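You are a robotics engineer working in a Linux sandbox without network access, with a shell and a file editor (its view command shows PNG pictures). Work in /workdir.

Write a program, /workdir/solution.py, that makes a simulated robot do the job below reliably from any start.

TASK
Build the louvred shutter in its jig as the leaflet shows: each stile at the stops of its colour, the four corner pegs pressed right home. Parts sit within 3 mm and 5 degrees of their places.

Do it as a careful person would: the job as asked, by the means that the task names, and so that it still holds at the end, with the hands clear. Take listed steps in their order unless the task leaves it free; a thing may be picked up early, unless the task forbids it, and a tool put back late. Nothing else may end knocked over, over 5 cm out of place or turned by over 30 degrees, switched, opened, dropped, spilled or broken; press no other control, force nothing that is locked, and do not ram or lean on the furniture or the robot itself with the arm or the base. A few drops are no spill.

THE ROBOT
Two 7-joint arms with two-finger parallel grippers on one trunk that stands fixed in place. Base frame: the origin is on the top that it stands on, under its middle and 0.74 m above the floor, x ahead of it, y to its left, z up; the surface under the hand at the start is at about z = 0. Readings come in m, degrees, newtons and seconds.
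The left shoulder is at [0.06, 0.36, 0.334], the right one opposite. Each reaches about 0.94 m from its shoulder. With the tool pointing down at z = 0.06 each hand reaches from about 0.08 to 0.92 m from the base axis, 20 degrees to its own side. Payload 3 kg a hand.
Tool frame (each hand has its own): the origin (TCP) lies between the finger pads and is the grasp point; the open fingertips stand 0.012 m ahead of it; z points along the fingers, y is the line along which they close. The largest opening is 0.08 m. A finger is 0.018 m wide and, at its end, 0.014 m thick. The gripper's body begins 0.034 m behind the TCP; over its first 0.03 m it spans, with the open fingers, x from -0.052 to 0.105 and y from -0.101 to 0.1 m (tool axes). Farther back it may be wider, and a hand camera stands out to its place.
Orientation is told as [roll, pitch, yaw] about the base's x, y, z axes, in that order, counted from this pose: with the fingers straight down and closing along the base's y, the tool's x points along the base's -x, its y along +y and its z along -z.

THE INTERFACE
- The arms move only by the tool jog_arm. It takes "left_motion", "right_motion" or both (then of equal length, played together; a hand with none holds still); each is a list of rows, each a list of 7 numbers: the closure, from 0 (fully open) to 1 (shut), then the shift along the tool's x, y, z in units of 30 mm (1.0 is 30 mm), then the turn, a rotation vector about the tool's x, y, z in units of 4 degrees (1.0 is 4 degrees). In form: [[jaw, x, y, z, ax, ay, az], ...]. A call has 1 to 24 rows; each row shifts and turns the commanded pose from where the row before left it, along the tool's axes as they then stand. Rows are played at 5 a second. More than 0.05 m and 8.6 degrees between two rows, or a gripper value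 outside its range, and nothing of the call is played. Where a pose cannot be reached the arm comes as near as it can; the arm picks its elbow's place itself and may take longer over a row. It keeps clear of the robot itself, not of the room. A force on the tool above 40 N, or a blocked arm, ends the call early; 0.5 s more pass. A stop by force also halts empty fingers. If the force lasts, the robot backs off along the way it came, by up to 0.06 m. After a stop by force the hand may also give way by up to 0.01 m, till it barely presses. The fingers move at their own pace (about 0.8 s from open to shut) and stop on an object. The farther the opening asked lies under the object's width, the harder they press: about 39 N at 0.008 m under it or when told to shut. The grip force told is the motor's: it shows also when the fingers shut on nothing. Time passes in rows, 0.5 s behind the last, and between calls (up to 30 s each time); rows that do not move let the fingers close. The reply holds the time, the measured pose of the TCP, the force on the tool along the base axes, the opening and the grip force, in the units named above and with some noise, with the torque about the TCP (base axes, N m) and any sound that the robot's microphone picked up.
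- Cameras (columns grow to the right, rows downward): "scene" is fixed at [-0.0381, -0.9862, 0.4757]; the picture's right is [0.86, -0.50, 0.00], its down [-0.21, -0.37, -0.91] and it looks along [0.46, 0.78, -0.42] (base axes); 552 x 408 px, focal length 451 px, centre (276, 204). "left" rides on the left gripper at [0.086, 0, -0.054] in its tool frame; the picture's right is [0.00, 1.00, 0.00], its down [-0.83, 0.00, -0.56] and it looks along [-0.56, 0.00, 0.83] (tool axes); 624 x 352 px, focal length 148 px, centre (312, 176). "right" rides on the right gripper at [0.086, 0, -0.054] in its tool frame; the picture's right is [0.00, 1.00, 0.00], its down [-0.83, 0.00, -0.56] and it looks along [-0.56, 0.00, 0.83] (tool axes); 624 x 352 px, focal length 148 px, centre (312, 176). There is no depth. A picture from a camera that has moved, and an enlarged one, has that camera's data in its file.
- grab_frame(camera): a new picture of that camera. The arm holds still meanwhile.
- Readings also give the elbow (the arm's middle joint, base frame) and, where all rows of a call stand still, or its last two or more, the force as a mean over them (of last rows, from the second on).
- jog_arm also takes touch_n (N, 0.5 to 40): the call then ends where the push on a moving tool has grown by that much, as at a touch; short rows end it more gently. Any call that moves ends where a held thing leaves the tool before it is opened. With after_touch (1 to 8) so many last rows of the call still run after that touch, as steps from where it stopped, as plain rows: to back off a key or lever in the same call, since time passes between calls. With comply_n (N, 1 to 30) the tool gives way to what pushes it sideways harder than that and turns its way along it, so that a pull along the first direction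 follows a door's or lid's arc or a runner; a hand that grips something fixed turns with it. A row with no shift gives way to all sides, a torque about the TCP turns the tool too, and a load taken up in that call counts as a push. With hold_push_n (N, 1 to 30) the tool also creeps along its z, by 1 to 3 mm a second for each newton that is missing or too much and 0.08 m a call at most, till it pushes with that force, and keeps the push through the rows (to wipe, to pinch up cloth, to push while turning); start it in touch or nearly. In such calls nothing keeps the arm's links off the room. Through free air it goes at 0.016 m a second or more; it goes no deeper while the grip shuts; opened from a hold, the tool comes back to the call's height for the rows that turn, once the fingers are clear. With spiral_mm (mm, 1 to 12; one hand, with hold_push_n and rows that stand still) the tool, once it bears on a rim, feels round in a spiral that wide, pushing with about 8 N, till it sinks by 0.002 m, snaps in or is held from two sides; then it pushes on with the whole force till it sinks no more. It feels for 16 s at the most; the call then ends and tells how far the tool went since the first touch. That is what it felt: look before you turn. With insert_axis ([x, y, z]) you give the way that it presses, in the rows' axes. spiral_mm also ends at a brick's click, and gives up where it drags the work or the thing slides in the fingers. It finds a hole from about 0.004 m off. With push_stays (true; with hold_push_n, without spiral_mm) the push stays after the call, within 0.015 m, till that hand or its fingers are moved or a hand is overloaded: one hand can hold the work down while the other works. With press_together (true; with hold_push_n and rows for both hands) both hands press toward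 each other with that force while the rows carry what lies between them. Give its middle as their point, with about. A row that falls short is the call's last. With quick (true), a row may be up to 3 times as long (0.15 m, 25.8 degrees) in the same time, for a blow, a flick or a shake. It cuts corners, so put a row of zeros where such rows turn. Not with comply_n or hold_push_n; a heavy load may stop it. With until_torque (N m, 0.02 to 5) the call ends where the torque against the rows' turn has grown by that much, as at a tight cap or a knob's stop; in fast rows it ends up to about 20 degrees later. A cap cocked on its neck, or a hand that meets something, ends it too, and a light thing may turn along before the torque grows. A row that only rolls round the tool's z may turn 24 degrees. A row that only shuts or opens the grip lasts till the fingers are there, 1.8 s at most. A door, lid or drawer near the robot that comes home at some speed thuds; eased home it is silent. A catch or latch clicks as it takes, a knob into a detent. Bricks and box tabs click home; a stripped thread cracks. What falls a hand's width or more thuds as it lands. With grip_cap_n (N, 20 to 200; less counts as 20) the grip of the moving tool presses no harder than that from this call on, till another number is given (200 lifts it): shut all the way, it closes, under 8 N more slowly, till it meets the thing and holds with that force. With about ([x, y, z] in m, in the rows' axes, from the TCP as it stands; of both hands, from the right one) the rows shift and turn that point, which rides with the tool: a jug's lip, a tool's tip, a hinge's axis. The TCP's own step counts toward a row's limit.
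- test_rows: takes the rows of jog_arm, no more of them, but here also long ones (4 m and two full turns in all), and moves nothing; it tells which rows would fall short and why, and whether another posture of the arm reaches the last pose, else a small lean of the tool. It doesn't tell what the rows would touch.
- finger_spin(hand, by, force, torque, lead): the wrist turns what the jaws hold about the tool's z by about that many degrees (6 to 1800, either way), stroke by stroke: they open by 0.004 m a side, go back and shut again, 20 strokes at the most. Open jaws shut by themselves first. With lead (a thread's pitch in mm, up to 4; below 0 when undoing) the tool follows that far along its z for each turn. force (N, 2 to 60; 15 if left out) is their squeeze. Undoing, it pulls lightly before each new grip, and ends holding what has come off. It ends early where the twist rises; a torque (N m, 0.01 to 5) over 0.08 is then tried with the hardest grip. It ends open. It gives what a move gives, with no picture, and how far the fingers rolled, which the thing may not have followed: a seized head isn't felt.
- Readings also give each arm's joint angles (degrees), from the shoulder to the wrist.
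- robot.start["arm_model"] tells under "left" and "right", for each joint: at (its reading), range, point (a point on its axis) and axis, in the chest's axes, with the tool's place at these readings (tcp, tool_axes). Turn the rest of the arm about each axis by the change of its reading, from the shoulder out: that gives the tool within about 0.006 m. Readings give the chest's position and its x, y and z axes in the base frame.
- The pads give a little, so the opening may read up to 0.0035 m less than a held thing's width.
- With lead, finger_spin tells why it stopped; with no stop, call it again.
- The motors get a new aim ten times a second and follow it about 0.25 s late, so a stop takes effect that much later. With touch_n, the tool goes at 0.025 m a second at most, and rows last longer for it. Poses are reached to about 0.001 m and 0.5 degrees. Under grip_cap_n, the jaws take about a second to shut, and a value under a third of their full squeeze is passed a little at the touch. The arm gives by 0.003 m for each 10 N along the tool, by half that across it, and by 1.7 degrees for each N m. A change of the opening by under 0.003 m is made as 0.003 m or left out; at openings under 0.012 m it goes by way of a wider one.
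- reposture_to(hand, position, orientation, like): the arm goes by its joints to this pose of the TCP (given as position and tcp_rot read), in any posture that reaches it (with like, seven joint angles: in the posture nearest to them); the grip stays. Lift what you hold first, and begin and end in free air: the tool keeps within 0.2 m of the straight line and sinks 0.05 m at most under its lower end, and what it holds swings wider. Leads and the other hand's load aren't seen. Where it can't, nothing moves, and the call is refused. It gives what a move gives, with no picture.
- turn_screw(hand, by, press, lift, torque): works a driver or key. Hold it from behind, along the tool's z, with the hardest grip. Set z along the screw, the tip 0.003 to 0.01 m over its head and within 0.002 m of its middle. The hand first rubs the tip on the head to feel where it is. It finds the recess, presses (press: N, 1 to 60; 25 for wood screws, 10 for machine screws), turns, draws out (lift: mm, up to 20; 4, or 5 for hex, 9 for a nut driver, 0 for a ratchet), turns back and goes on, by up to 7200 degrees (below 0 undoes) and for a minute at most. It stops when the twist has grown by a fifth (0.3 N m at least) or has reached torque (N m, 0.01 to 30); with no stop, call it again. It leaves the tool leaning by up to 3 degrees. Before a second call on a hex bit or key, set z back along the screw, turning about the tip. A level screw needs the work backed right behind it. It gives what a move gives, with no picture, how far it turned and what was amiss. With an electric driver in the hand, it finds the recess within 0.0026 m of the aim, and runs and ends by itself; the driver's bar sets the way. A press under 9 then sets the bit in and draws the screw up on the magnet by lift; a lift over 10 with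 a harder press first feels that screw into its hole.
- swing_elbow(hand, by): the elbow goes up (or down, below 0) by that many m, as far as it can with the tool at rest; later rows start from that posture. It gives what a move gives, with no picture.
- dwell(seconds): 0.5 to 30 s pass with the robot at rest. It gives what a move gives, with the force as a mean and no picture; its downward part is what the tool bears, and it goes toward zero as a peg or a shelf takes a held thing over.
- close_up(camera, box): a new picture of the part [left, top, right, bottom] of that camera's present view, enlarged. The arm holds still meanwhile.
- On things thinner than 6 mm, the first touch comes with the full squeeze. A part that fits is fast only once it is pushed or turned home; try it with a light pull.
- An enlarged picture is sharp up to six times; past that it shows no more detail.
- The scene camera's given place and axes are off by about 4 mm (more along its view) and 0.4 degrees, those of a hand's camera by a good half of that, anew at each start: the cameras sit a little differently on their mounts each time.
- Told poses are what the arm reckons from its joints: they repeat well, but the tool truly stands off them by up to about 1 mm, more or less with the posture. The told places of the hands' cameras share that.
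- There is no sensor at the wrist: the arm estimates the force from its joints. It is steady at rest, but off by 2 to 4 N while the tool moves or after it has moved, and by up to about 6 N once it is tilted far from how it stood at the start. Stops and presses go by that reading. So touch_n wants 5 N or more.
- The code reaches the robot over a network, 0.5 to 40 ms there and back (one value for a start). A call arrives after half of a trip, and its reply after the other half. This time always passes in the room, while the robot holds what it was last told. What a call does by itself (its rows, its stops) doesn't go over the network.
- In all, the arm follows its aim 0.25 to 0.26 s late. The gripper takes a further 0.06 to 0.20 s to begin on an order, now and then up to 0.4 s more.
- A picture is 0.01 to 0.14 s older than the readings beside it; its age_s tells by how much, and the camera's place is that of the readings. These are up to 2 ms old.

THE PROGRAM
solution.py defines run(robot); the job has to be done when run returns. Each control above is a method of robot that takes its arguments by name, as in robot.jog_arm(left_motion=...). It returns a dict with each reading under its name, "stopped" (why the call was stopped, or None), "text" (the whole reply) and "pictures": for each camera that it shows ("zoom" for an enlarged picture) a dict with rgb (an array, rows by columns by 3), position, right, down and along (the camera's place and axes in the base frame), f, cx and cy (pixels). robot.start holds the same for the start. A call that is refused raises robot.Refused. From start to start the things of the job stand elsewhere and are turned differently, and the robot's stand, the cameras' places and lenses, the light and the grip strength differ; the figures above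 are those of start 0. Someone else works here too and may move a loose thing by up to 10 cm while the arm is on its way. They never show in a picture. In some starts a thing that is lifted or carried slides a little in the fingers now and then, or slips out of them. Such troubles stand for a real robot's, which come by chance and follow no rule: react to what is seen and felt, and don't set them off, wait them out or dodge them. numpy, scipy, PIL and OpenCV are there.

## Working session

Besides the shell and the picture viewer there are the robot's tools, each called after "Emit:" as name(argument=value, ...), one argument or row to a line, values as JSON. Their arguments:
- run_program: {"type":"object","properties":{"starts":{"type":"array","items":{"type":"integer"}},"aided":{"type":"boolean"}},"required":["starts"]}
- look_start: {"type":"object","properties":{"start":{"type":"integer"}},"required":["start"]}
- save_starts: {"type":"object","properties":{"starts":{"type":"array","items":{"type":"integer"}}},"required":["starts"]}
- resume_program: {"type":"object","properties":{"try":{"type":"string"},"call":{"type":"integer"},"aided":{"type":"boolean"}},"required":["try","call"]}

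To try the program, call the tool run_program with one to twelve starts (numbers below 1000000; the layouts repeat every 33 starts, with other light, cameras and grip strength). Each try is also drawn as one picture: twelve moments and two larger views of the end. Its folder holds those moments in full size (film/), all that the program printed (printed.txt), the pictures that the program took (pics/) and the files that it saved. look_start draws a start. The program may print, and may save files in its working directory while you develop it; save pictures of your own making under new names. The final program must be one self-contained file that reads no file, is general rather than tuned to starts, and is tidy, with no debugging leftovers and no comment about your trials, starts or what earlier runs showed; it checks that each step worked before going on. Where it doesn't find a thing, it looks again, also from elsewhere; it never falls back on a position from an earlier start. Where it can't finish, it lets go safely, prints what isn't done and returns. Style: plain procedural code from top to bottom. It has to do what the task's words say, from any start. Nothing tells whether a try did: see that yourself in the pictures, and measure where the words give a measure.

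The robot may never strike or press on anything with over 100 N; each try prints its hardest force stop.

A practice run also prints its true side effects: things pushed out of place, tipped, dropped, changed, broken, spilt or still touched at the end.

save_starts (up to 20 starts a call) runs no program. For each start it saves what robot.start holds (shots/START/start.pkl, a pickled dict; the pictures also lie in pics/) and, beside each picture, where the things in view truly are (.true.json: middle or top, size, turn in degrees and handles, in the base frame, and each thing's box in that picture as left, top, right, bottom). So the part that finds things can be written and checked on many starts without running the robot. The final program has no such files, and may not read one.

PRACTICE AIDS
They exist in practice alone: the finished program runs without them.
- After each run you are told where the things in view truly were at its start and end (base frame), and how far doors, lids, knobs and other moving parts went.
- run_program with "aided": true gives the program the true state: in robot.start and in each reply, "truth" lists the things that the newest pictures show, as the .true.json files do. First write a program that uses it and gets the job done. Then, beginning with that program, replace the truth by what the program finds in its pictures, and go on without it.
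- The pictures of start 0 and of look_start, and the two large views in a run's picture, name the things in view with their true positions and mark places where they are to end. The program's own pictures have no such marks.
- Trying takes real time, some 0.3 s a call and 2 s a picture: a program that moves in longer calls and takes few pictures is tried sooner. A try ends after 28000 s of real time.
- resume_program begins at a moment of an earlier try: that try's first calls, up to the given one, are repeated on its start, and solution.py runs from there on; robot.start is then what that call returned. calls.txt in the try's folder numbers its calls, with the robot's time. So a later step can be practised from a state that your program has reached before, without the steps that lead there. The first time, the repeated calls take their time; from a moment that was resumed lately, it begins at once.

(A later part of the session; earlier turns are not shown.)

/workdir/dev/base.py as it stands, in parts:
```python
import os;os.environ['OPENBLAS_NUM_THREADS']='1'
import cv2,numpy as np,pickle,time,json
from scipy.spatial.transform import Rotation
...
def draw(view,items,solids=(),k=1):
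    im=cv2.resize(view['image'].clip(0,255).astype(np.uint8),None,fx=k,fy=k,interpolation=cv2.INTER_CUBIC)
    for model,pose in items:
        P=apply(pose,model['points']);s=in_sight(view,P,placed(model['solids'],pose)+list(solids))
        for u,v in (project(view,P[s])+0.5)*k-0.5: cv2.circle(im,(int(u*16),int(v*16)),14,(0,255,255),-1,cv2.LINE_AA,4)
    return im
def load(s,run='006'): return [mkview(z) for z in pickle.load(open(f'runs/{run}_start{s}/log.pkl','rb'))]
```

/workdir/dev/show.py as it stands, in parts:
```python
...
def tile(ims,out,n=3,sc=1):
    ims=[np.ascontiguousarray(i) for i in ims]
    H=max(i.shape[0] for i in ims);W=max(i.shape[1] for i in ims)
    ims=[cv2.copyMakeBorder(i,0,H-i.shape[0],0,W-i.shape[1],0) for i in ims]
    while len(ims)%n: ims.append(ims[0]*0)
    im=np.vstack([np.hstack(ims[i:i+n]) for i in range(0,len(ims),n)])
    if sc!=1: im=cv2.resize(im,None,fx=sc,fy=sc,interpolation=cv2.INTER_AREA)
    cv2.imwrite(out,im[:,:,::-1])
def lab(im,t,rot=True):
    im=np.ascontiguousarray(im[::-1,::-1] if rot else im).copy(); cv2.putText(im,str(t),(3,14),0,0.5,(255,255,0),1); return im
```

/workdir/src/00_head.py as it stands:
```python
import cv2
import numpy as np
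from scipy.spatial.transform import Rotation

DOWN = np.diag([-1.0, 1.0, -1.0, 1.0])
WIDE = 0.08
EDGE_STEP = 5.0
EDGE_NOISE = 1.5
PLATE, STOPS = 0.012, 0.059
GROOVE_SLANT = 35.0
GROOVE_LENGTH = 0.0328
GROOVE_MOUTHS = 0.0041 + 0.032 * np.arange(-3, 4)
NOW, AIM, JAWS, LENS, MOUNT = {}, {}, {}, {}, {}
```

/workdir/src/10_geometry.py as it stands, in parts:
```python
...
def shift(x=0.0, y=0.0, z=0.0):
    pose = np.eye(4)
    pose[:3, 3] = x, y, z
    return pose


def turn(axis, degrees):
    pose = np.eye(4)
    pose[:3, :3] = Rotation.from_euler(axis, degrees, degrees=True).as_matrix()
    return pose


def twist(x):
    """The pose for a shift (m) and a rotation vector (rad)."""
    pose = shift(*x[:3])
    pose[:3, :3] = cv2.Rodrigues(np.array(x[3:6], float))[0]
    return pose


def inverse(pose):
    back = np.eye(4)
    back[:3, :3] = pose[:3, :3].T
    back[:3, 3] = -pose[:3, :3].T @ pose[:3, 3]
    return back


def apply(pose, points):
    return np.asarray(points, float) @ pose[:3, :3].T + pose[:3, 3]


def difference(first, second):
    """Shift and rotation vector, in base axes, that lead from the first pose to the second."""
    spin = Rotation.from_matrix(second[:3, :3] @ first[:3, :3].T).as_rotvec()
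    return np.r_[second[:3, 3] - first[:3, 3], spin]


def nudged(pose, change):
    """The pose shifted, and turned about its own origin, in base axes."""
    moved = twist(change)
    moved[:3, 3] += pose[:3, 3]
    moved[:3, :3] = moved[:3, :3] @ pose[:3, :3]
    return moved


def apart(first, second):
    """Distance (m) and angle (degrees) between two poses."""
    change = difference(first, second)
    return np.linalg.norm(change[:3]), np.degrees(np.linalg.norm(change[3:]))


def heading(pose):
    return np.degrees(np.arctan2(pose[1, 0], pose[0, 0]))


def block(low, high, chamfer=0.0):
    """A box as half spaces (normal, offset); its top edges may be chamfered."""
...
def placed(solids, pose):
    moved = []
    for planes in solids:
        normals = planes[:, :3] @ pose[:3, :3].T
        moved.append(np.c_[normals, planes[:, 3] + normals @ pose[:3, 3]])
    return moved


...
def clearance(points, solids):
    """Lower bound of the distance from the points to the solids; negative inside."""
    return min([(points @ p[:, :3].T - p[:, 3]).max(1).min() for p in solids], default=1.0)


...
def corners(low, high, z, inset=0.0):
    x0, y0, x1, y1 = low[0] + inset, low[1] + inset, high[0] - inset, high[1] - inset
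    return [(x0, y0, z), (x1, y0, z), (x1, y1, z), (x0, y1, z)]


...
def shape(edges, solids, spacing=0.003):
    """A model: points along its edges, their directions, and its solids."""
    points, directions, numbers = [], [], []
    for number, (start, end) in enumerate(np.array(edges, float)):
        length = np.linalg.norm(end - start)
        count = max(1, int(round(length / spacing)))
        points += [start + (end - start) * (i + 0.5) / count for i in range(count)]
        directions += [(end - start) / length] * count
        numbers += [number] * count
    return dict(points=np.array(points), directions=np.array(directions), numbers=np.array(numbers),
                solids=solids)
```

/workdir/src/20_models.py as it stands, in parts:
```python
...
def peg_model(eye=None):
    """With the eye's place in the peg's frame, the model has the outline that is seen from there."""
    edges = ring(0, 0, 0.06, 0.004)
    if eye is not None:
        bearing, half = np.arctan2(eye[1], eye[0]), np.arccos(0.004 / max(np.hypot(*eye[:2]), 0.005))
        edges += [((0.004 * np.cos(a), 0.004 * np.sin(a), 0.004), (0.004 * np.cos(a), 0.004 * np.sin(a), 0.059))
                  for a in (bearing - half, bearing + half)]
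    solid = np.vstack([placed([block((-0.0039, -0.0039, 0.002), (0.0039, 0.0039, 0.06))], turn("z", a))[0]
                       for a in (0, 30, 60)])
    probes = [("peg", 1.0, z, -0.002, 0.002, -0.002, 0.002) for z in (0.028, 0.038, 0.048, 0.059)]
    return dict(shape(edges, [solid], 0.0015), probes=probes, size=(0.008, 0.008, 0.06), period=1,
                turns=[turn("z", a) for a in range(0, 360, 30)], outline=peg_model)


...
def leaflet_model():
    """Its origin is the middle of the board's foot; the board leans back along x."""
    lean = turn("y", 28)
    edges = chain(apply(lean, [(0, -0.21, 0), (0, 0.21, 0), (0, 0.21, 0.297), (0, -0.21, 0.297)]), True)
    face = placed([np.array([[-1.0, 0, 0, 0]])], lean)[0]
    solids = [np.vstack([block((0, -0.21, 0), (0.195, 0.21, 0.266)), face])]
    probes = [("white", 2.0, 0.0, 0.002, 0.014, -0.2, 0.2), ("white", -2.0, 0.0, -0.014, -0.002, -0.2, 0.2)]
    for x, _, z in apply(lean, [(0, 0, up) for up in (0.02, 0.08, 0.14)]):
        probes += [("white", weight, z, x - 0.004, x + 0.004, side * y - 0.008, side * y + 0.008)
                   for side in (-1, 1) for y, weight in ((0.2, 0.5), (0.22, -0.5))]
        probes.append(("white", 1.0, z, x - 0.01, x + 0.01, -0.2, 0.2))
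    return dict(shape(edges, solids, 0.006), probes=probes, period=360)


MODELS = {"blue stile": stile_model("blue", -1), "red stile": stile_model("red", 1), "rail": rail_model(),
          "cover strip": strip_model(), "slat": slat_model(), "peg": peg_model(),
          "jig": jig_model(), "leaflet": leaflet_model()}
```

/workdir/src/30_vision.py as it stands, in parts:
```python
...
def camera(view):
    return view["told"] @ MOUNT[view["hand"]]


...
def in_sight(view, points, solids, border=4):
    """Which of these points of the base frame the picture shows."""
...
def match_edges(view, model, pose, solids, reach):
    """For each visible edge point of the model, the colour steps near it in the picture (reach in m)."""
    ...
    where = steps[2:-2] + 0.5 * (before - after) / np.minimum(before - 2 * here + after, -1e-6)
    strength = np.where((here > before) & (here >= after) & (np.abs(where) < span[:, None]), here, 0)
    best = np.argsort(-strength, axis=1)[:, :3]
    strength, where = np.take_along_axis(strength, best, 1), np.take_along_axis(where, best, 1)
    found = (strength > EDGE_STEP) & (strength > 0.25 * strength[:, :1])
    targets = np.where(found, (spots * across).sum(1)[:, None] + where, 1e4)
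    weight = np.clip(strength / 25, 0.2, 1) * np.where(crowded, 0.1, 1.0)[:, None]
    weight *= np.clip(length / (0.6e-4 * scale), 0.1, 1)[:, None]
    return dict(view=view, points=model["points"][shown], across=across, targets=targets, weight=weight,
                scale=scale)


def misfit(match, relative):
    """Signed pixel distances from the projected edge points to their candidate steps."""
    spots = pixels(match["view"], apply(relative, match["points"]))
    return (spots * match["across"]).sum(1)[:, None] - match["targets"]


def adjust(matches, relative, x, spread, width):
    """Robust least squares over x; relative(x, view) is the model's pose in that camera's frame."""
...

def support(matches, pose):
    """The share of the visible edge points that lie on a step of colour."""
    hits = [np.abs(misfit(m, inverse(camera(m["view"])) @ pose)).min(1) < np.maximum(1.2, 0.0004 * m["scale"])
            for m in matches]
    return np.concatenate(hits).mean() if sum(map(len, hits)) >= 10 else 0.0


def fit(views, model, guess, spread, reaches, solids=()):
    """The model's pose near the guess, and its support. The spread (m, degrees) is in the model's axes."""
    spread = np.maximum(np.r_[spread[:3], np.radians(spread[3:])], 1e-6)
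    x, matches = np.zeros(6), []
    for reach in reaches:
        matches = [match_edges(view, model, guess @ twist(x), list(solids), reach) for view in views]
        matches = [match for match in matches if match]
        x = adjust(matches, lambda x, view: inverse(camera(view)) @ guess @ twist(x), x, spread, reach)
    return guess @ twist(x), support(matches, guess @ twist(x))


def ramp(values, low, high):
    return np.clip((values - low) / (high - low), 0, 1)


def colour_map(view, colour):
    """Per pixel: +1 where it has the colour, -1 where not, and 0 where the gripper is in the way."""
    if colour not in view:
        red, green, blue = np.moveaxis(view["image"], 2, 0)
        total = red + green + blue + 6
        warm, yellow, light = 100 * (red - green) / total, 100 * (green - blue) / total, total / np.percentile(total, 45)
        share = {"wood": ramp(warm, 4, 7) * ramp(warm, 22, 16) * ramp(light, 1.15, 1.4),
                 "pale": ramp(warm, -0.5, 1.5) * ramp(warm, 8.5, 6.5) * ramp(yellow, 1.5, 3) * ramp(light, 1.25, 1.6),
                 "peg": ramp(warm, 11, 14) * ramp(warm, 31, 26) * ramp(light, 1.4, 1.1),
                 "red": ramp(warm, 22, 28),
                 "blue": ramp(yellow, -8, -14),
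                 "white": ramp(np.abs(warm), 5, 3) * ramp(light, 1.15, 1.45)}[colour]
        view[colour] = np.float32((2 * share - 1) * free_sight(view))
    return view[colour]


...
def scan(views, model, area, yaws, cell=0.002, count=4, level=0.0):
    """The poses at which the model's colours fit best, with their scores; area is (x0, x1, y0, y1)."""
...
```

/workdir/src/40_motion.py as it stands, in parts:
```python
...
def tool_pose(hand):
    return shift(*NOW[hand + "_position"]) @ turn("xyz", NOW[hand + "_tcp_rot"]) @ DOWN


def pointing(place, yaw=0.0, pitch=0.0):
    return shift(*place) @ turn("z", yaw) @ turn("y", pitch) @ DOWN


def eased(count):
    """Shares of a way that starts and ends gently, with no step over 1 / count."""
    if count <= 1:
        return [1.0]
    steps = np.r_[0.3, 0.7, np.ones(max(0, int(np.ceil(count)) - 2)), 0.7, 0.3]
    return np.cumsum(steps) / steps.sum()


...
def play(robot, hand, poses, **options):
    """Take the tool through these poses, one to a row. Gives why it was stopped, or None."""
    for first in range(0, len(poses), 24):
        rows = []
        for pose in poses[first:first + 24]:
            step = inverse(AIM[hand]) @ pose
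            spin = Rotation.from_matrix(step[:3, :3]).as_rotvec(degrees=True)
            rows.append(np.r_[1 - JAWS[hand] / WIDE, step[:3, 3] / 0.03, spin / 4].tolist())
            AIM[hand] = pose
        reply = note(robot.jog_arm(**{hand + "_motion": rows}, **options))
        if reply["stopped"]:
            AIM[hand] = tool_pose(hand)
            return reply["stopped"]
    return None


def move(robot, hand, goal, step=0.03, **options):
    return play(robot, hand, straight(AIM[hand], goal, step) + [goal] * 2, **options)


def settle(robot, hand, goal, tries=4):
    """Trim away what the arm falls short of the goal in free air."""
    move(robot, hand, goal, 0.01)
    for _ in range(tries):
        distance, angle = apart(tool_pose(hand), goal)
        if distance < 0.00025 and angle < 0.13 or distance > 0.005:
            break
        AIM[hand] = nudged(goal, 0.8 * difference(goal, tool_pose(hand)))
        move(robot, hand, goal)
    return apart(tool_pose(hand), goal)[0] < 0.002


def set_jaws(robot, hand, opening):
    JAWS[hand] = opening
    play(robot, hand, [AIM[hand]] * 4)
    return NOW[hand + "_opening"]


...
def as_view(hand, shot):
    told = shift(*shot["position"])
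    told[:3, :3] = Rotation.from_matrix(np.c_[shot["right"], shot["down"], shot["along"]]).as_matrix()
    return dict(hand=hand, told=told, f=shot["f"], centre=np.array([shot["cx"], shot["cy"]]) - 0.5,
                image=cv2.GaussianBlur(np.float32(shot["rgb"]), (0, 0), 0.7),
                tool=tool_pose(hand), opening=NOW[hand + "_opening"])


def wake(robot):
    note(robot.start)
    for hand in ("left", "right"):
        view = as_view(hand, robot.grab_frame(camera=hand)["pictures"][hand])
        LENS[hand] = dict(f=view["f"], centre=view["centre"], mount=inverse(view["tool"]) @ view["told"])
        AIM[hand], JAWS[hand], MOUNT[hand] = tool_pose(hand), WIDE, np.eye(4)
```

```bash
cd /workdir; python3 - <<'E'
import re
s=open('src/20_models.py').read()
s=s.replace('turn("y", 28)','turn("y", 30)').replace('0.297)','0.304)')
s+='''GRIPS = {"blue stile": (0.031, 0.0145 + 0.032 * np.arange(-3, 3)),
         "red stile": (0.031, 0.0145 + 0.032 * np.arange(-3, 3)),
         "rail": (0.04, 0.015 * np.arange(-4, 5)),
         "cover strip": (0.0135, 0.02 * np.arange(-4, 5)),
         "slat": (0.032, (-0.015, 0.0, 0.015)),
         "peg": (0.061, (0.0,))}

SEATS = ([("blue stile", shift(0.097, 0, PLATE) @ turn("z", -90)),
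          ("red stile", shift(-0.097, 0, PLATE) @ turn("z", -90))]
         + [("rail", shift(0, y, PLATE)) for y in (0.15, -0.15)]
         + [("slat", shift(0, -x, PLATE + 0.035) @ turn("x", GROOVE_SLANT) @ shift(z=-GROOVE_LENGTH))
            for x in GROOVE_MOUTHS]
         + [("cover strip", shift(x, 0, PLATE + 0.035) @ turn("z", -90)) for x in (0.097, -0.097)]
         + [("peg", shift(x, y, PLATE)) for y in (0.15, -0.15) for x in (0.097, -0.097)])


'''
s=s.replace('leaflet_model()}\n\n\n','leaflet_model()}\n\n')
open('src/20_models.py','w').write(s)
s=open('src/30_vision.py').read()
s=s.replace('''"wood": ramp(warm, 4, 7) * ramp(warm, 22, 16) * ramp(light, 1.15, 1.4),''','''"wood": ramp(warm + 3 * ramp(light, 1.15, 1.5), 6.5, 8.5) * ramp(warm, 22, 16) * ramp(light, 0.85, 1.1),''')
s=s.replace('''    return dict(view=view, points=model["points"][shown], across=across, targets=targets, weight=weight,
                scale=scale)''','''    return dict(view=view, points=model["points"][shown], across=across, targets=targets, weight=weight,
                scale=scale, crosswise=np.abs(model["directions"][shown, 0]) < 0.8)''')
a=s.index('def support(');b=s.index('def fit(')
s=s[:a]+'''def support(matches, pose):
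    """The share of the visible edges that lie on a step of colour: lengthwise or crosswise, whichever is less."""
    if not matches:
        return 0.0
    hits = np.concatenate([np.abs(misfit(m, inverse(camera(m["view"])) @ pose)).min(1)
                           < np.maximum(1.2, 0.0003 * m["scale"]) for m in matches])
    crosswise = np.concatenate([m["crosswise"] for m in matches])
    return min([hits[group].mean() for group in (crosswise, ~crosswise) if group.sum() >= 8], default=0.0)


'''+s[b:]
open('src/30_vision.py','w').write(s)
s=open('src/40_motion.py').read()
s=s.replace('''        if reply["stopped"]:
            AIM[hand] = tool_pose(hand)
            return reply["stopped"]
''','''        distance, angle = apart(AIM[hand], tool_pose(hand))
        if reply["stopped"] or distance > 0.006 or angle > 2.5:
            AIM[hand] = tool_pose(hand)
            return reply["stopped"] or "the arm fell short"
''')
s=s.replace('distance < 0.00025 and angle < 0.13','distance < 0.00045 and angle < 0.3')
s=s.replace('''cv2.GaussianBlur(np.float32(shot["rgb"]), (0, 0), 0.7),''','''cv2.GaussianBlur(np.float32(shot["rgb"] * GAIN.get(hand, 1)), (0, 0), 0.7),''')
s=s.replace('''        AIM[hand], JAWS[hand], MOUNT[hand] =''','''        white = np.median(view["image"][315:345, 200:420], axis=(0, 1))
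        GAIN[hand] = white.mean() / white
        AIM[hand], JAWS[hand], MOUNT[hand] =''')
open('src/40_motion.py','w').write(s)
s=open('src/00_head.py').read()
s=s.replace('NOW, AIM, JAWS, LENS, MOUNT = {}, {}, {}, {}, {}','''SIDE = {"left": 1, "right": -1}
NOW, AIM, JAWS, LENS, MOUNT, GAIN, SHOULDER, JIG = {}, {}, {}, {}, {}, {}, {}, {}
PARTS, FIXED = [], []''').replace('import cv2','import itertools\n\nimport cv2')
open('src/00_head.py','w').write(s)
E
cat > src/50_planning.py <<'E'
# ---------------------------------------------------------------- keeping clear and within reach

def hand_points(opening):
    """Points on the outside of the fingers, the gripper, its camera and the wrist, in the tool's frame."""
    half = opening / 2
    points = [(x, half + y, z) for y in (0.001, 0.0145) for x, z in ((0.006, 0.012), (0.009, 0.009), (0.009, -0.007))]
    points += [(0.011, half + 0.02, -0.018), (0.011, half + 0.026, -0.03)]
    points += [(0.016, y, -0.036) for y in np.linspace(0, 0.092, 9)]
    points += [(0.016, 0.098, -0.04), (0.018, 0.101, -0.047), (0.02, 0.101, -0.07), (0.02, 0.104, -0.12)]
    points = [(a * x, b * y, z) for x, y, z in points for a in (-1, 1) for b in (-1, 1)]
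    points += [(x, y, z) for y in (-0.02, 0, 0.02)
               for x, z in ((-0.052, -0.046), (-0.052, -0.085), (0.074, -0.058), (0.09, -0.048), (0.107, -0.068))]
    points += [(radius * np.cos(a), radius * np.sin(a), z) for a in np.arange(8) * np.pi / 4
               for radius, z in ((0.09, -0.13), (0.06, -0.2), (0.06, -0.29))]
    return np.array(points)


def solids_of(parts):
    return [solid for part in parts for solid in placed(MODELS[part["kind"]]["solids"], part["pose"])]


def surroundings(*without):
    return FIXED + solids_of(part for part in PARTS if not any(part is other for other in without))


def polar(hand, pose):
    """Radius, bearing and height of the tool about the shoulder, its unwrapped yaw, and its lean."""
    x, y, _ = pose[:3, 3] - SHOULDER[hand]
    bearing = np.degrees(np.arctan2(y, x))
    upright = pose @ DOWN
    yaw = np.degrees(np.arctan2(upright[1, 0] - upright[0, 1], upright[0, 0] + upright[1, 1]))
    middle = bearing - 45 * SIDE[hand]
    yaw = middle + (yaw - middle + 180) % 360 - 180
    lean = Rotation.from_matrix((turn("z", -yaw) @ upright)[:3, :3]).as_rotvec()
    return np.r_[np.hypot(x, y), bearing, pose[2, 3], yaw, lean]


def from_polar(hand, place):
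    radius, bearing, z, yaw = place[:4]
    x, y = SHOULDER[hand][:2] + radius * np.array([np.cos(np.radians(bearing)), np.sin(np.radians(bearing))])
    return twist([x, y, z, 0, 0, np.radians(yaw)]) @ twist(np.r_[0, 0, 0, place[4:]]) @ DOWN


def reachable(hand, pose):
    """Whether the arm takes this pose with its elbow up, neither folded shut nor stretched out."""
    inward = SHOULDER[hand] - apply(pose, (0, 0, -0.207))
    toward = inward * (1, 1, 0) - pose[:3, 2] * (pose[:2, 2] @ inward[:2])
    span = np.linalg.norm(inward - 0.088 * toward / np.linalg.norm(toward))
    _, bearing, _, yaw = polar(hand, pose)[:4]
    return 0.224 < span < 0.69 and abs(yaw - bearing + 45 * SIDE[hand]) < 152


def route(hand, start, goal, rise, bulge, window, step):
    """A way round the shoulder: raised, bulged outward, and turning within a window of its length."""
    first, last = polar(hand, start), polar(hand, goal)
    shares = np.linspace(0, 1, 61)
    places = first + shares[:, None] * (last - first)
    places[:, 3:] = first[3:] + ramp(shares, *window)[:, None] * (last - first)[3:]
    places[:, 0] += bulge * np.sin(np.pi * shares)
    if rise is not None:
        places[:, 2] = max(first[2], last[2]) + rise
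        places = np.vstack([first, places, last])
    change = np.diff(places, axis=0)
    distance = np.linalg.norm(change[:, :3] * [1, np.radians(places[:, 0].max()), 1], axis=1)
    angle = np.hypot(change[:, 3], np.degrees(np.linalg.norm(change[:, 4:], axis=1)))
    rows = np.r_[0, np.cumsum(np.maximum(distance / step, angle / (190 * step)) + 1e-9)]
    return [from_polar(hand, [np.interp(share * rows[-1], rows, column) for column in places.T])
            for share in eased(rows[-1])]


def travel(robot, hand, goal, load=None):
    """Take the hand, and the part that it carries, to the goal by a free way. Gives why it failed, or None."""
    points, step = hand_points(max(JAWS[hand], NOW[hand + "_opening"])), 0.04
    if load:
        points, step = np.vstack([points, apply(load["held"], MODELS[load["kind"]]["hull"])]), 0.025
    solids = surroundings(load)
    wanted = min([0.012] + [clearance(apply(pose, points), solids) - 0.001 for pose in (AIM[hand], goal)])
    best, room = None, min(0.002, wanted)
    for rise, bulge, window in itertools.product((None, 0, 0.03, 0.08, 0.16), (0, 0.04, -0.05, 0.08),
                                                 ((0, 1), (0, 0.6), (0.4, 1))):
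        poses = route(hand, AIM[hand], goal, rise, bulge, window, step)
        gap = clearance(np.vstack([apply(pose, points) for pose in poses]), solids)
        if gap >= room and all(reachable(hand, pose) for pose in poses[2:-2]):
            best, room = poses, gap
            if gap >= wanted:
                break
    if best is None:
        return "no free way"
    return play(robot, hand, best + [goal] * 2)


def park(robot, hand):
    goal = pointing((0.42, 0.52 * SIDE[hand], 0.32), 0, 15)
    if apart(AIM[hand], goal)[0] > 0.02:
        travel(robot, hand, goal)


def make_room(robot, hand):
    park(robot, "left" if hand == "right" else "right")


def look_from(robot, hand, target, distance, yaw=0.0, pitch=34.0):
    """Point the hand's camera at the target from that far. Tells whether it got there."""
    make_room(robot, hand)
    pose = pointing((0, 0, 0), yaw, pitch)
    return not travel(robot, hand, shift(*(target - apply(pose @ LENS[hand]["mount"], (0, 0, distance)))) @ pose)


def choose_grip(part, seat):
    """The hand, the tool's pose in the part's frame and the part's turn in its seat; None if nothing fits."""
    model, (height, offsets) = MODELS[part["kind"]], GRIPS[part["kind"]]
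    yaws = range(0, 360, 30) if part["kind"] == "peg" else (0, 180)
    options = []
    for hand, offset, yaw, pitch in itertools.product(SIDE, offsets, yaws, (0, 6, 12, 18, 22, 26, 30, -6, -12, -17)):
        grip = pointing((offset, 0, height + 0.004 * np.sin(np.radians(abs(pitch)))), yaw, pitch)
        taking = part["pose"] @ grip
        if not all(reachable(hand, shift(z=up) @ taking) for up in (0, 0.04, 0.08)):
            continue
        for way in model["turns"]:
            giving = entry(part["kind"], JIG[hand] @ seat) @ way @ grip
            if all(reachable(hand, shift(z=up) @ giving) for up in (0, 0.06)):
                rolls = [abs(place[3] - place[1] + 30 * SIDE[hand]) for place in (polar(hand, taking), polar(hand, giving))]
                cost = (abs(offset) / 0.02 + max(pitch / 15, -pitch / 6) + (rolls[0] + 1.5 * rolls[1]) / 120
                        + 10 * polar(hand, taking)[0])
                options.append((cost, hand, grip, way, taking, giving))
    solids, best, room = surroundings(part), None, -0.002
    for _, hand, grip, way, taking, giving in sorted(options, key=lambda option: option[0])[:300]:
        gap = min(clearance(np.vstack([apply(shift(z=up) @ pose, hand_points(model["size"][1] + spare))
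                                       for up in (0.001, 0.012, 0.024)]), solids)
                  for pose, spare in ((taking, 0.012), (giving, 0.007)))
        if gap > room + 0.0003:
            best, room = (hand, grip, way), gap
            if gap > 0.002:
                break
    return best


def entry(kind, seat):
    """Where a part is let go: a slat steeply in the mouths of its grooves, anything else in its seat."""
    if kind != "slat":
        return seat
    return seat @ shift(z=GROOVE_LENGTH - 0.0055) @ turn("x", SLAT_TILT - GROOVE_SLANT) @ shift(z=-0.003)


E
cat > src/60_finding.py <<'E'
# ---------------------------------------------------------------- finding things

def hull_of(part):
    return apply(part["pose"], MODELS[part["kind"]]["hull"])


def find_jig(robot):
    for target in ((0.37, 0.0), (0.45, 0.15), (0.45, -0.15)):
        if look_from(robot, "left", (*target, 0), 0.42):
            views = [picture(robot, "left")]
            for pose, _ in scan(views, MODELS["jig"], (0.15, 0.6, -0.3, 0.3), range(-45, 46, 2), 0.003, 2):
                pose, backing = fit(views, MODELS["jig"], pose, (0.02, 0.02, 0.005, 0.3, 0.3, 5), (0.01, 0.006, 0.004))
                if backing > 0.6:
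                    return pose
    return None


def find_leaflet(robot, jig):
    for aside in (0.0, 0.15, -0.15):
        if look_from(robot, "left", apply(jig, (0.2, aside, 0.05)), 0.36, pitch=10):
            views = [picture(robot, "left")]
            for pose, score in scan(views, MODELS["leaflet"], (0.3, 0.8, -0.4, 0.4), range(-30, 31, 2), 0.003, 1):
                pose, _ = fit(views, MODELS["leaflet"], pose, ON_TOP, (0.008, 0.004, 0.003), surroundings())
                if score > 0.4:
                    return pose
    return None


def calibrate(robot, hand, guess):
    """Fit the camera's place on its mount, and the jig's pose, to pictures of the jig from all round."""
    model, views, x = MODELS["jig"], [], np.zeros(12)
    spread = np.r_[0.01, 0.01, 0.001, 0.001, 0.001, 0.05, [0.003] * 3, [0.005] * 3]

    def relative(x, view):
        return inverse(view["told"] @ twist(x[6:])) @ guess @ twist(x[:6])

    for distance, yaw, pitch in ((0.33, 0, 38), (0.24, 70, 0), (0.27, 165, 15), (0.24, 90, 38), (0.24, 0, 0)):
        if not look_from(robot, hand, guess[:3, 3], distance, -yaw * SIDE[hand], pitch):
            continue
        views += [picture(robot, hand, apply(guess, corners((-0.135, y), (0.135, 0), STOPS))) for y in (-0.19, 0.19)]
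        for reach in (0.008, 0.004, 0.002, 0.001):
            matches = [match_edges(view, model, guess @ twist(x[:6]), [], reach) for view in views]
            matches = [match for match in matches if match]
            x = adjust(matches, relative, x, spread, reach)
            MOUNT[hand], JIG[hand] = twist(x[6:]), guess @ twist(x[:6])
    return len(views) >= 6 and support(matches, JIG[hand]) > 0.55


def missing(kind):
    return sum(name == kind for name, _ in SEATS) - sum(part["kind"] == kind for part in PARTS)


def spot(robot, hand, kinds, area):
    """Note the parts of these kinds that the hand's camera sees and that aren't known yet."""
    wide = picture(robot, hand, corners(area[::2], area[1::2], 0.02))
    for kind in kinds:
        model, thin = MODELS[kind], kind in ("slat", "peg")
        if not missing(kind):
            continue
        yaws = np.arange(0, model["period"], 1.0 if thin else 2.5)
        level = {"slat": 0.008, "peg": 0.004}.get(kind, 0.0)
        for pose, score in scan([wide], model, area, yaws, 0.0015 if thin else 0.003, 10, level):
            part = dict(kind=kind, pose=pose, seat=None)
            if score < (0.5 if thin else 0.3) or not missing(kind) or taken(part):
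                continue
            views = [picture(robot, hand, hull_of(part))]
            reaches = (0.003, 0.002, 0.001) if thin else (0.008, 0.004, 0.002, 0.001)
            part["pose"], backing = fit(views, model, pose, ON_TOP, reaches, surroundings())
            if backing > 0.55 and in_sight(views[0], hull_of(part), []).mean() > 0.8 and not taken(part):
                PARTS.append(part)


def taken(part):
    """Whether a known thing already fills the part's place."""
    length, _, height = MODELS[part["kind"]]["size"]
    core = [(x * length, 0, height * 0.7) for x in (-0.3, -0.1, 0.1, 0.3)]
    return clearance(apply(part["pose"], core), surroundings()) < 0.001


def survey(robot, stations):
    for hand, x, y in stations:
        kinds = [kind for kind in GRIPS if missing(kind)]
        if kinds and look_from(robot, hand, (x + 0.04, y, 0), 0.4):
            spot(robot, hand, kinds, (x - 0.2, x + 0.2, y - 0.27, y + 0.27))


def find_everything(robot):
    for hand in SIDE:
        SHOULDER[hand] = np.add(NOW["chest position"], robot.start["arm_model"][hand]["point"][0])
        column = block((-0.2, -0.075, 0), (0.075, 0.075, 0.42))
        cut = block((-0.2, -0.2, 0), (0.075, 0.075, 0.42))
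        FIXED.extend(placed([np.vstack([column, placed([cut], turn("z", -45))[0]])], shift(*SHOULDER[hand][:2])))
        move(robot, hand, shift(z=max(0.0, 0.34 - AIM[hand][2, 3])) @ AIM[hand])
    jig = find_jig(robot)
    if jig is None:
        return "the jig wasn't found"
    leaflet = find_leaflet(robot, jig)
    if leaflet is not None:
        FIXED.extend(placed(MODELS["leaflet"]["solids"], leaflet))
    for hand in SIDE:
        if not calibrate(robot, hand, jig):
            return "the jig couldn't be measured"
        if hand == "left":
            FIXED.extend(placed(MODELS["jig"]["solids"], JIG[hand]))
        survey(robot, [station for station in STATIONS[:5] if station[0] == hand])
    survey(robot, STATIONS[5:])
    return None


E
cat > src/70_job.py <<'E'
# ---------------------------------------------------------------- the job

def pictures_of(robot, hand, part):
    """Pictures of the part: of each half by itself, if it is long."""
    hull, points = MODELS[part["kind"]]["hull"], hull_of(part)
    if part["kind"] == "peg":
        return [picture(robot, hand, points, 5)]
    middle = apply(inverse(part["pose"]), tool_pose(hand)[:3, 3])[0].clip(-0.06, 0.06)
    return [picture(robot, hand, points[side * (hull[:, 0] - middle) > 0.015]) for side in (-1, 1)]


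def track(views, part, spread, solids):
    """Fit the part anew, also trying further along its length. Tells whether it was recognised."""
    model, best = MODELS[part["kind"]], (None, 0.0)
    thin = part["kind"] in ("slat", "peg")
    for along in (0, -1, 1, -2, 2):
        guess = part["pose"] @ shift(along * (0.004 if thin else 0.007))
        found = fit(views, model, guess, spread, (0.0025, 0.0015, 0.0007, 0.0005) if thin else (0.005, 0.003, 0.0015, 0.0007), solids)
        best = max(best, found, key=lambda item: item[1])
        if best[1] > 0.7:
            break
    if best[1] > 0.45:
        part["pose"] = best[0]
    return best[1] > 0.45


def holds(hand, part):
    return -0.004 < NOW[hand + "_opening"] - MODELS[part["kind"]]["size"][1] < 0.002


def pick(robot, part, seat):
    choice = choose_grip(part, seat)
    if choice is None:
        return None
    hand, grip, way = choice
    model = MODELS[part["kind"]]
    make_room(robot, hand)
    JAWS[hand] = model["size"][1] + 0.012
    if travel(robot, hand, shift(z=0.035) @ part["pose"] @ grip):
        return None
    spread = (0.005, 0.005, 0.001, 3, 3, 2) if part["kind"] in ("slat", "peg") else (0.01, 0.01, 0.001, 0.2, 0.2, 3)
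    if not track(pictures_of(robot, hand, part), part, spread, surroundings(part)):
        return None
    top = apply(part["pose"], (0, 0, model["size"][2] - 0.004))
    upright = shift(*top) @ turn("z", heading(part["pose"])) @ shift(z=0.004 - model["size"][2])
    settle(robot, hand, shift(z=0.021) @ upright @ grip, 2)
    if move(robot, hand, upright @ grip, 0.005, touch_n=10):
        move(robot, hand, shift(z=0.04) @ AIM[hand], 0.01)
        return None
    set_jaws(robot, hand, 0.0)
    if not holds(hand, part):
        set_jaws(robot, hand, model["size"][1] + 0.012)
        move(robot, hand, shift(z=0.04) @ AIM[hand], 0.01)
        return None
    part["held"] = inverse(tool_pose(hand)) @ upright
    part["held"][1, 3] = 0.0
    move(robot, hand, shift(z=max(0.015, 0.05 - part["pose"][2, 3])) @ AIM[hand], 0.008)
    return hand, way


def sight_load(robot, hand, part):
    """Measure how the part sits in the fingers; gives the pictures, or None."""
    part["pose"] = tool_pose(hand) @ part["held"]
    views = pictures_of(robot, hand, part)
    spread = (0.004, 0.004, 0.005, 5, 5, 0) if part["kind"] == "peg" else (0.01, 0.001, 0.005, 0.5, 5, 0.5)
    if not holds(hand, part) or not track(views, part, spread, surroundings(part)):
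        return None
    part["held"] = inverse(tool_pose(hand)) @ part["pose"]
    return views


def true_seat(hand, kind, seat, views, load):
    seat = JIG[hand] @ seat
    if kind in ("slat", "peg"):
        marks = []
        for host in PARTS:
            if host["seat"] is not None and host["kind"] in {"slat": ("blue stile", "red stile"), "peg": ("cover strip",)}[kind]:
                nominal = JIG[hand] @ SEATS[host["seat"]][1]
                if kind == "peg" and abs(apply(inverse(nominal), seat[:3, 3])[1]) > 0.05:
                    continue
                pose, backing = fit(views, MODELS[host["kind"]], nominal, (0.001, 0.001, 0.0005, 0.1, 0.05, 0.1), (0.0015, 0.001, 0.0005),
                                    surroundings(host))
                spot = apply(inverse(nominal), seat[:3, 3]) * (1, 0, 0) + (0, 0, MODELS[host["kind"]]["size"][2])
                marks.append((apply(nominal, spot), apply(pose if backing > 0.4 else nominal, spot)))
        before, after = np.array(marks).transpose(1, 0, 2)
        spin = np.cross(before[-1] - before[0], after[-1] - after[0]) / 0.194 ** 2
        return nudged(seat, np.r_[(after - before).mean(0), spin])
    outward = (seat[:3, 3] - JIG[hand][:3, 3]) * (1, 1, 0)
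    return shift(*(outward / np.linalg.norm(outward) * {"cover strip": 0.0, "rail": 0.0006}.get(kind, 0.0003))) @ seat


def place(robot, hand, part, seat, way):
    kind, model = part["kind"], MODELS[part["kind"]]
    goal = entry(kind, JIG[hand] @ seat) @ way
    run_in = {"slat": 0.014, "peg": 0.049, "cover strip": 0.016, "rail": 0.041}.get(kind, 0.051)
    if travel(robot, hand, goal @ shift(z=run_in + 0.015) @ inverse(part["held"]), part):
        return False
    for attempt in range(4):
        views = sight_load(robot, hand, part)
        if views is None:
            return False
        goal = entry(kind, true_seat(hand, kind, seat, views, part)) @ way
        settle(robot, hand, goal @ shift(z=run_in) @ inverse(part["held"]))
        depth = {"slat": 0.0, "peg": 0.002}.get(kind, -0.001)
        move(robot, hand, goal @ shift(z=depth) @ inverse(part["held"]), 0.003, touch_n=12)
        short = (inverse(goal) @ tool_pose(hand) @ part["held"])[2, 3]
        if short < {"slat": 0.002, "peg": 0.012}.get(kind, 0.0015):
            break
        move(robot, hand, goal @ shift(z=run_in + 0.005) @ inverse(part["held"]), 0.008)
    else:
        return False
    set_jaws(robot, hand, max(0.013, model["size"][1] + 0.007))
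    move(robot, hand, shift(*(0.04 * goal[:3, 2])) @ AIM[hand], 0.008)
    part["pose"] = JIG[hand] @ seat @ way
    if kind == "peg":
        top = apply(goal, (0, 0, 0.06))
        JAWS[hand] = 0.0
        settle(robot, hand, pointing(top + (0, 0, 0.03), heading(AIM[hand] @ DOWN)))
        move(robot, hand, shift(z=-0.03) @ AIM[hand], 0.002, touch_n=30)
        move(robot, hand, shift(z=0.04) @ AIM[hand], 0.008)
        set_jaws(robot, hand, 0.03)
    track(pictures_of(robot, hand, part), part, (0.003, 0.003, 0.005, 2, 2, 2), surroundings(part))
    return True


def run(robot):
    wake(robot)
    trouble = find_everything(robot)
    if trouble:
        print(trouble)
        return
    for number, (kind, seat) in enumerate(SEATS):
        part = max((part for part in PARTS if part["kind"] == kind and part["seat"] is None), key=lambda p: -abs(p["pose"][1, 3]) + 0.1 * p["pose"][0, 3])
        grasp = pick(robot, part, seat)
        if grasp is None or not place(robot, grasp[0], part, seat, grasp[1]):
            print("failed", kind)
            return
        part["seat"] = number
    for hand in SIDE:
        park(robot, hand)
E
python3 - <<'E'
s=open('src/00_head.py').read()
s=s.replace('SIDE =','''SLAT_TILT = 21.0
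ON_TOP = (0.02, 0.02, 0.001, 0.1, 0.1, 5)
STATIONS = [("left", 0.32, 0.4), ("left", 0.46, 0.42), ("right", 0.3, -0.38), ("right", 0.55, -0.38), ("right", 0.42, -0.1),
            ("left", 0.3, 0.55), ("right", 0.36, -0.53), ("right", 0.64, -0.45), ("left", 0.6, 0.48), ("left", 0.36, 0.25),
            ("right", 0.3, -0.25), ("left", 0.22, 0.05)]
SIDE =''')
open('src/00_head.py','w').write(s)
s=open('src/10_geometry.py').read()
s=s.replace('''                solids=solids)''','''                hull=np.vstack([np.reshape(edges, (-1, 3))[::2], points[::4]]), solids=solids)''')
open('src/10_geometry.py','w').write(s)
s=open('src/20_models.py').read()
s=s.replace('''outline=peg_model)''','''outline=peg_model,
                hull=np.vstack([corners((-0.003, -0.003), (0.003, 0.003), z) for z in np.linspace(0, 0.06, 7)]))''')
open('src/20_models.py','w').write(s)
E
cat > dev/hooks.py <<'E'


# ======== dev hooks
import pickle, time, os, traceback
np.set_printoptions(precision=1, suppress=True, linewidth=200)
_F = open('out.txt', 'w'); _N = [0]; _D = [0]; _VIEWS = {}; _FITS = []
def _six(T): return '[' + ' '.join('%.1f' % v for v in np.r_[T[:3, 3] * 1000, Rotation.from_matrix(T[:3, :3]).as_euler('xyz', degrees=True)]) + ']'
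def _d(A, B): return '(' + ' '.join('%.1f' % v for v in difference(A, B) * np.r_[[1000] * 3, [57.3] * 3]) + ')'
def _P(*a): print('%d %.0fs' % (_N[0], NOW.get('time_s', 0)), ' ' * _D[0], *a, file=_F, flush=True)
def _s(a):
    if isinstance(a, np.ndarray) and a.shape == (4, 4): return _six(a @ DOWN if a[2, 2] < -0.3 else a)
    if isinstance(a, dict): return a['kind'] + _six(a['pose']) if 'kind' in a else 'v%s' % a.get('id')
    if isinstance(a, (tuple, list)): return '<' + ','.join(_s(x) for x in a[:6]) + '>'
    if isinstance(a, float): return '%.4f' % a
    return '' if isinstance(a, _R) else str(a)[:110]
class _R:
    def __init__(s, r): s._r = r; s.start = r.start; s.Refused = r.Refused
    def __getattr__(s, n):
        def f(**k):
            _N[0] += 1; r = getattr(s._r, n)(**k)
            for l in r['text'].split('\n'):
                if not l.startswith(('left', 'right', 'chest', 'time_s', 'taken', 'stopped in', 'truth')) and 'times; it has' not in l: _P('TEXT', l[:200])
            return r
        return f
def _wrap(name):
    f = globals()[name]
    def g(*a, **k):
        _P('>' + name, *[_s(x) for x in a]); _D[0] += 1
        try: r = f(*a, **k)
        finally: _D[0] -= 1
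        _P('<' + name, _s(r)); return r
    globals()[name] = g
for _n in 'pick place choose_grip survey find_jig find_leaflet calibrate recover install inspect search press_peg push_slat hand_over'.split():
    if _n in globals(): _wrap(_n)
_play = play
def play(robot, hand, poses, **o):
    r = _play(robot, hand, poses, **o)
    _P('play', hand[0], len(poses), _six(poses[-1] @ DOWN), 'err', _d(poses[-1], tool_pose(hand)), 'F', NOW[hand + '_force'], 'o %.1f' % (NOW[hand + '_opening'] * 1000), o or '', (r or '')[:100], 'q%s' % np.round(NOW[hand + '_joint angles']).astype(int) if len(poses) > 14 and not o else '')
    return r
_travel = travel
def travel(robot, hand, goal, *a, **k):
    r = _travel(robot, hand, goal, *a, **k)
    if r: _P('TRAVELFAIL', r, _s(goal))
    return r
_picture = picture
def picture(robot, hand, *a, **k):
    v = _picture(robot, hand, *a, **k); v['id'] = _N[0]
    _VIEWS[v['id']] = dict(v, image=cv2.imencode('.jpg', v['image'].clip(0, 255).astype(np.uint8), [1, 95])[1], parts=[dict(p) for p in PARTS]); return v
_fit = fit
def fit(views, model, guess, spread, reaches, solids=(), **k):
    r = _fit(views, model, guess, spread, reaches, solids, **k); name = [n for n in MODELS if MODELS[n] is model][0]
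    _P('fit#%d' % len(_FITS), name, [v['id'] for v in views], _six(r[0]), 'd', _d(guess, r[0]), 'sup %.2f' % r[1])
    _FITS.append(([v['id'] for v in views], name, guess, spread, reaches, [np.float32(s) for s in solids], r[0])); return r
_run = run
def run(robot):
    t = time.process_time()
    try: _run(_R(robot))
    except Exception: _P(traceback.format_exc()); raise
    finally:
        for h in JIG: _P('JIG', h, _six(JIG[h]), _six(MOUNT[h]))
        _P('END cpu %.0f' % (time.process_time() - t))
        pickle.dump(dict(views=_VIEWS, fits=_FITS, state={n: globals()[n] for n in 'LENS MOUNT GAIN SHOULDER JIG PARTS FIXED'.split()}), open('log.pkl', 'wb'))
E
cat > dev/build.sh <<'E'
cd /workdir; cat src/*.py > solution.py; [ "$1" = final ] || cat dev/hooks.py $@ >> solution.py; python3 -c "compile(open('solution.py').read(),'s','exec')"
E
cat >> dev/base.py <<'E'
def loadrun(d):
    L=pickle.load(open(glob.glob(f'runs/{d}/log.pkl')[0],'rb'))
    for n,v in L['state'].items():
        g=globals()[n]; g.clear(); (g.update if isinstance(g,dict) else g.extend)(v)
    return L
def getview(L,i): v=dict(L['views'][i]);v['image']=np.float32(cv2.imdecode(v['image'],1));return v
E
cat > dev/sf.py <<'E'
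# sf.py RUN f12 v30 ... : draw fits / views
exec(open('dev/base.py').read())
L=loadrun(sys.argv[1]);ims=[]
for a in sys.argv[2:]:
    if a[0]=='v': ims.append(lab(draw(getview(L,int(a[1:])),[]),a));continue
    ids,name,guess,spread,reaches,solids,T=L['fits'][int(a[1:])]
    for i in ids:
        v=getview(L,i);m=MODELS[name]
        if 'outline' in m: m=m['outline'](apply(inverse(T),camera(v)[:3,3]))
        ims.append(lab(draw(v,[(m,T)],solids),f'{a} v{i}'))
tile(ims,'v/a.png',min(3,len(ims)) if len(ims)!=4 else 2,1 if len(ims)<=4 else 0.8)
E
sh dev/build.sh; python3 dev/t1.py | grep rail
```

```text
1 rail 0.8s [ 431. -296.   90.] 0.81 [ 431.1 -293.9   -0.1   90.3] 0.98
1 rail 0.8s [ 598. -383.  165.] 0.68 [ 599.3 -383.2    0.1  166.6] 0.87
1 rail 0.8s [ 500. -324.  138.] 0.12 [ 500.1 -325.8    0.   137.9] 0.16
16 rail 0.8s [497. -77.  93.] 0.85 [497.8 -72.1  -0.2  92.1] 0.92
16 rail 0.8s [ 502. -326.   75.] 0.84 [ 504.  -324.4   -0.1   75.7] 0.89
```

Emit:
run_program(
  starts=[0],
)

```text
start 0: the program ran to its end; ended at 263 s after 206 calls; force stops 1, the hardest at 90 N; side effects: lv rail1 is still touched; picture: runs/008_start0/film.png
truly, at the start (base frame, m): front shutter stile middle [0.34, 0.339, 0.018], turned 2.0 degrees; cover strip middle [0.372, 0.414, 0.005], turned -3.0 degrees; shutter rail middle [0.575, -0.397, 0.023], turned 51.0 degrees; back shutter stile middle [0.318, 0.262, 0.018], turned 0.0 degrees; cover strip middle [0.403, 0.502, 0.005], turned 5.0 degrees; shutter rail middle [0.251, -0.56, 0.023], turned 94.0 degrees; louvre slat middle [0.29, -0.213, 0.023], turned -90.0 degrees; louvre slat middle [0.29, -0.247, 0.023], turned -90.0 degrees; louvre slat middle [0.29, -0.281, 0.023], turned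 -90.0 degrees; louvre slat middle [0.29, -0.315, 0.023], turned -90.0 degrees; louvre slat middle [0.29, -0.349, 0.023], turned -90.0 degrees; louvre slat middle [0.29, -0.383, 0.023], turned -90.0 degrees; louvre slat middle [0.29, -0.417, 0.023], turned -90.0 degrees; corner peg middle [0.267, -0.485, 0.034], turned -90.0 degrees; corner peg middle [0.309, -0.485, 0.034], turned -90.0 degrees; corner peg middle [0.351, -0.485, 0.034], turned -90.0 degrees
truly, at the end (base frame, m): front shutter stile middle [0.238, 0.03, 0.03], turned -90.0 degrees; cover strip middle [0.372, 0.414, 0.005], turned -3.0 degrees; shutter rail middle [0.575, -0.397, 0.023], turned 51.0 degrees; back shutter stile middle [0.432, 0.03, 0.03], turned -90.0 degrees; cover strip middle [0.403, 0.502, 0.005], turned 5.0 degrees; shutter rail middle [0.334, 0.181, 0.08], turned -90.0 degrees; louvre slat middle [0.29, -0.213, 0.023], turned -90.0 degrees; louvre slat middle [0.29, -0.247, 0.023], turned -90.0 degrees; louvre slat middle [0.29, -0.281, 0.023], turned -90.0 degrees; louvre slat middle [0.29, -0.315, 0.023], turned -90.0 degrees; louvre slat middle [0.29, -0.349, 0.023], turned -90.0 degrees; louvre slat middle [0.29, -0.383, 0.023], turned -90.0 degrees; louvre slat middle [0.29, -0.417, 0.023], turned -90.0 degrees; corner peg middle [0.267, -0.485, 0.034], turned -90.0 degrees; corner peg middle [0.309, -0.485, 0.034], turned -90.0 degrees; corner peg middle [0.351, -0.485, 0.034], turned -90.0 degrees
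failed rail
```

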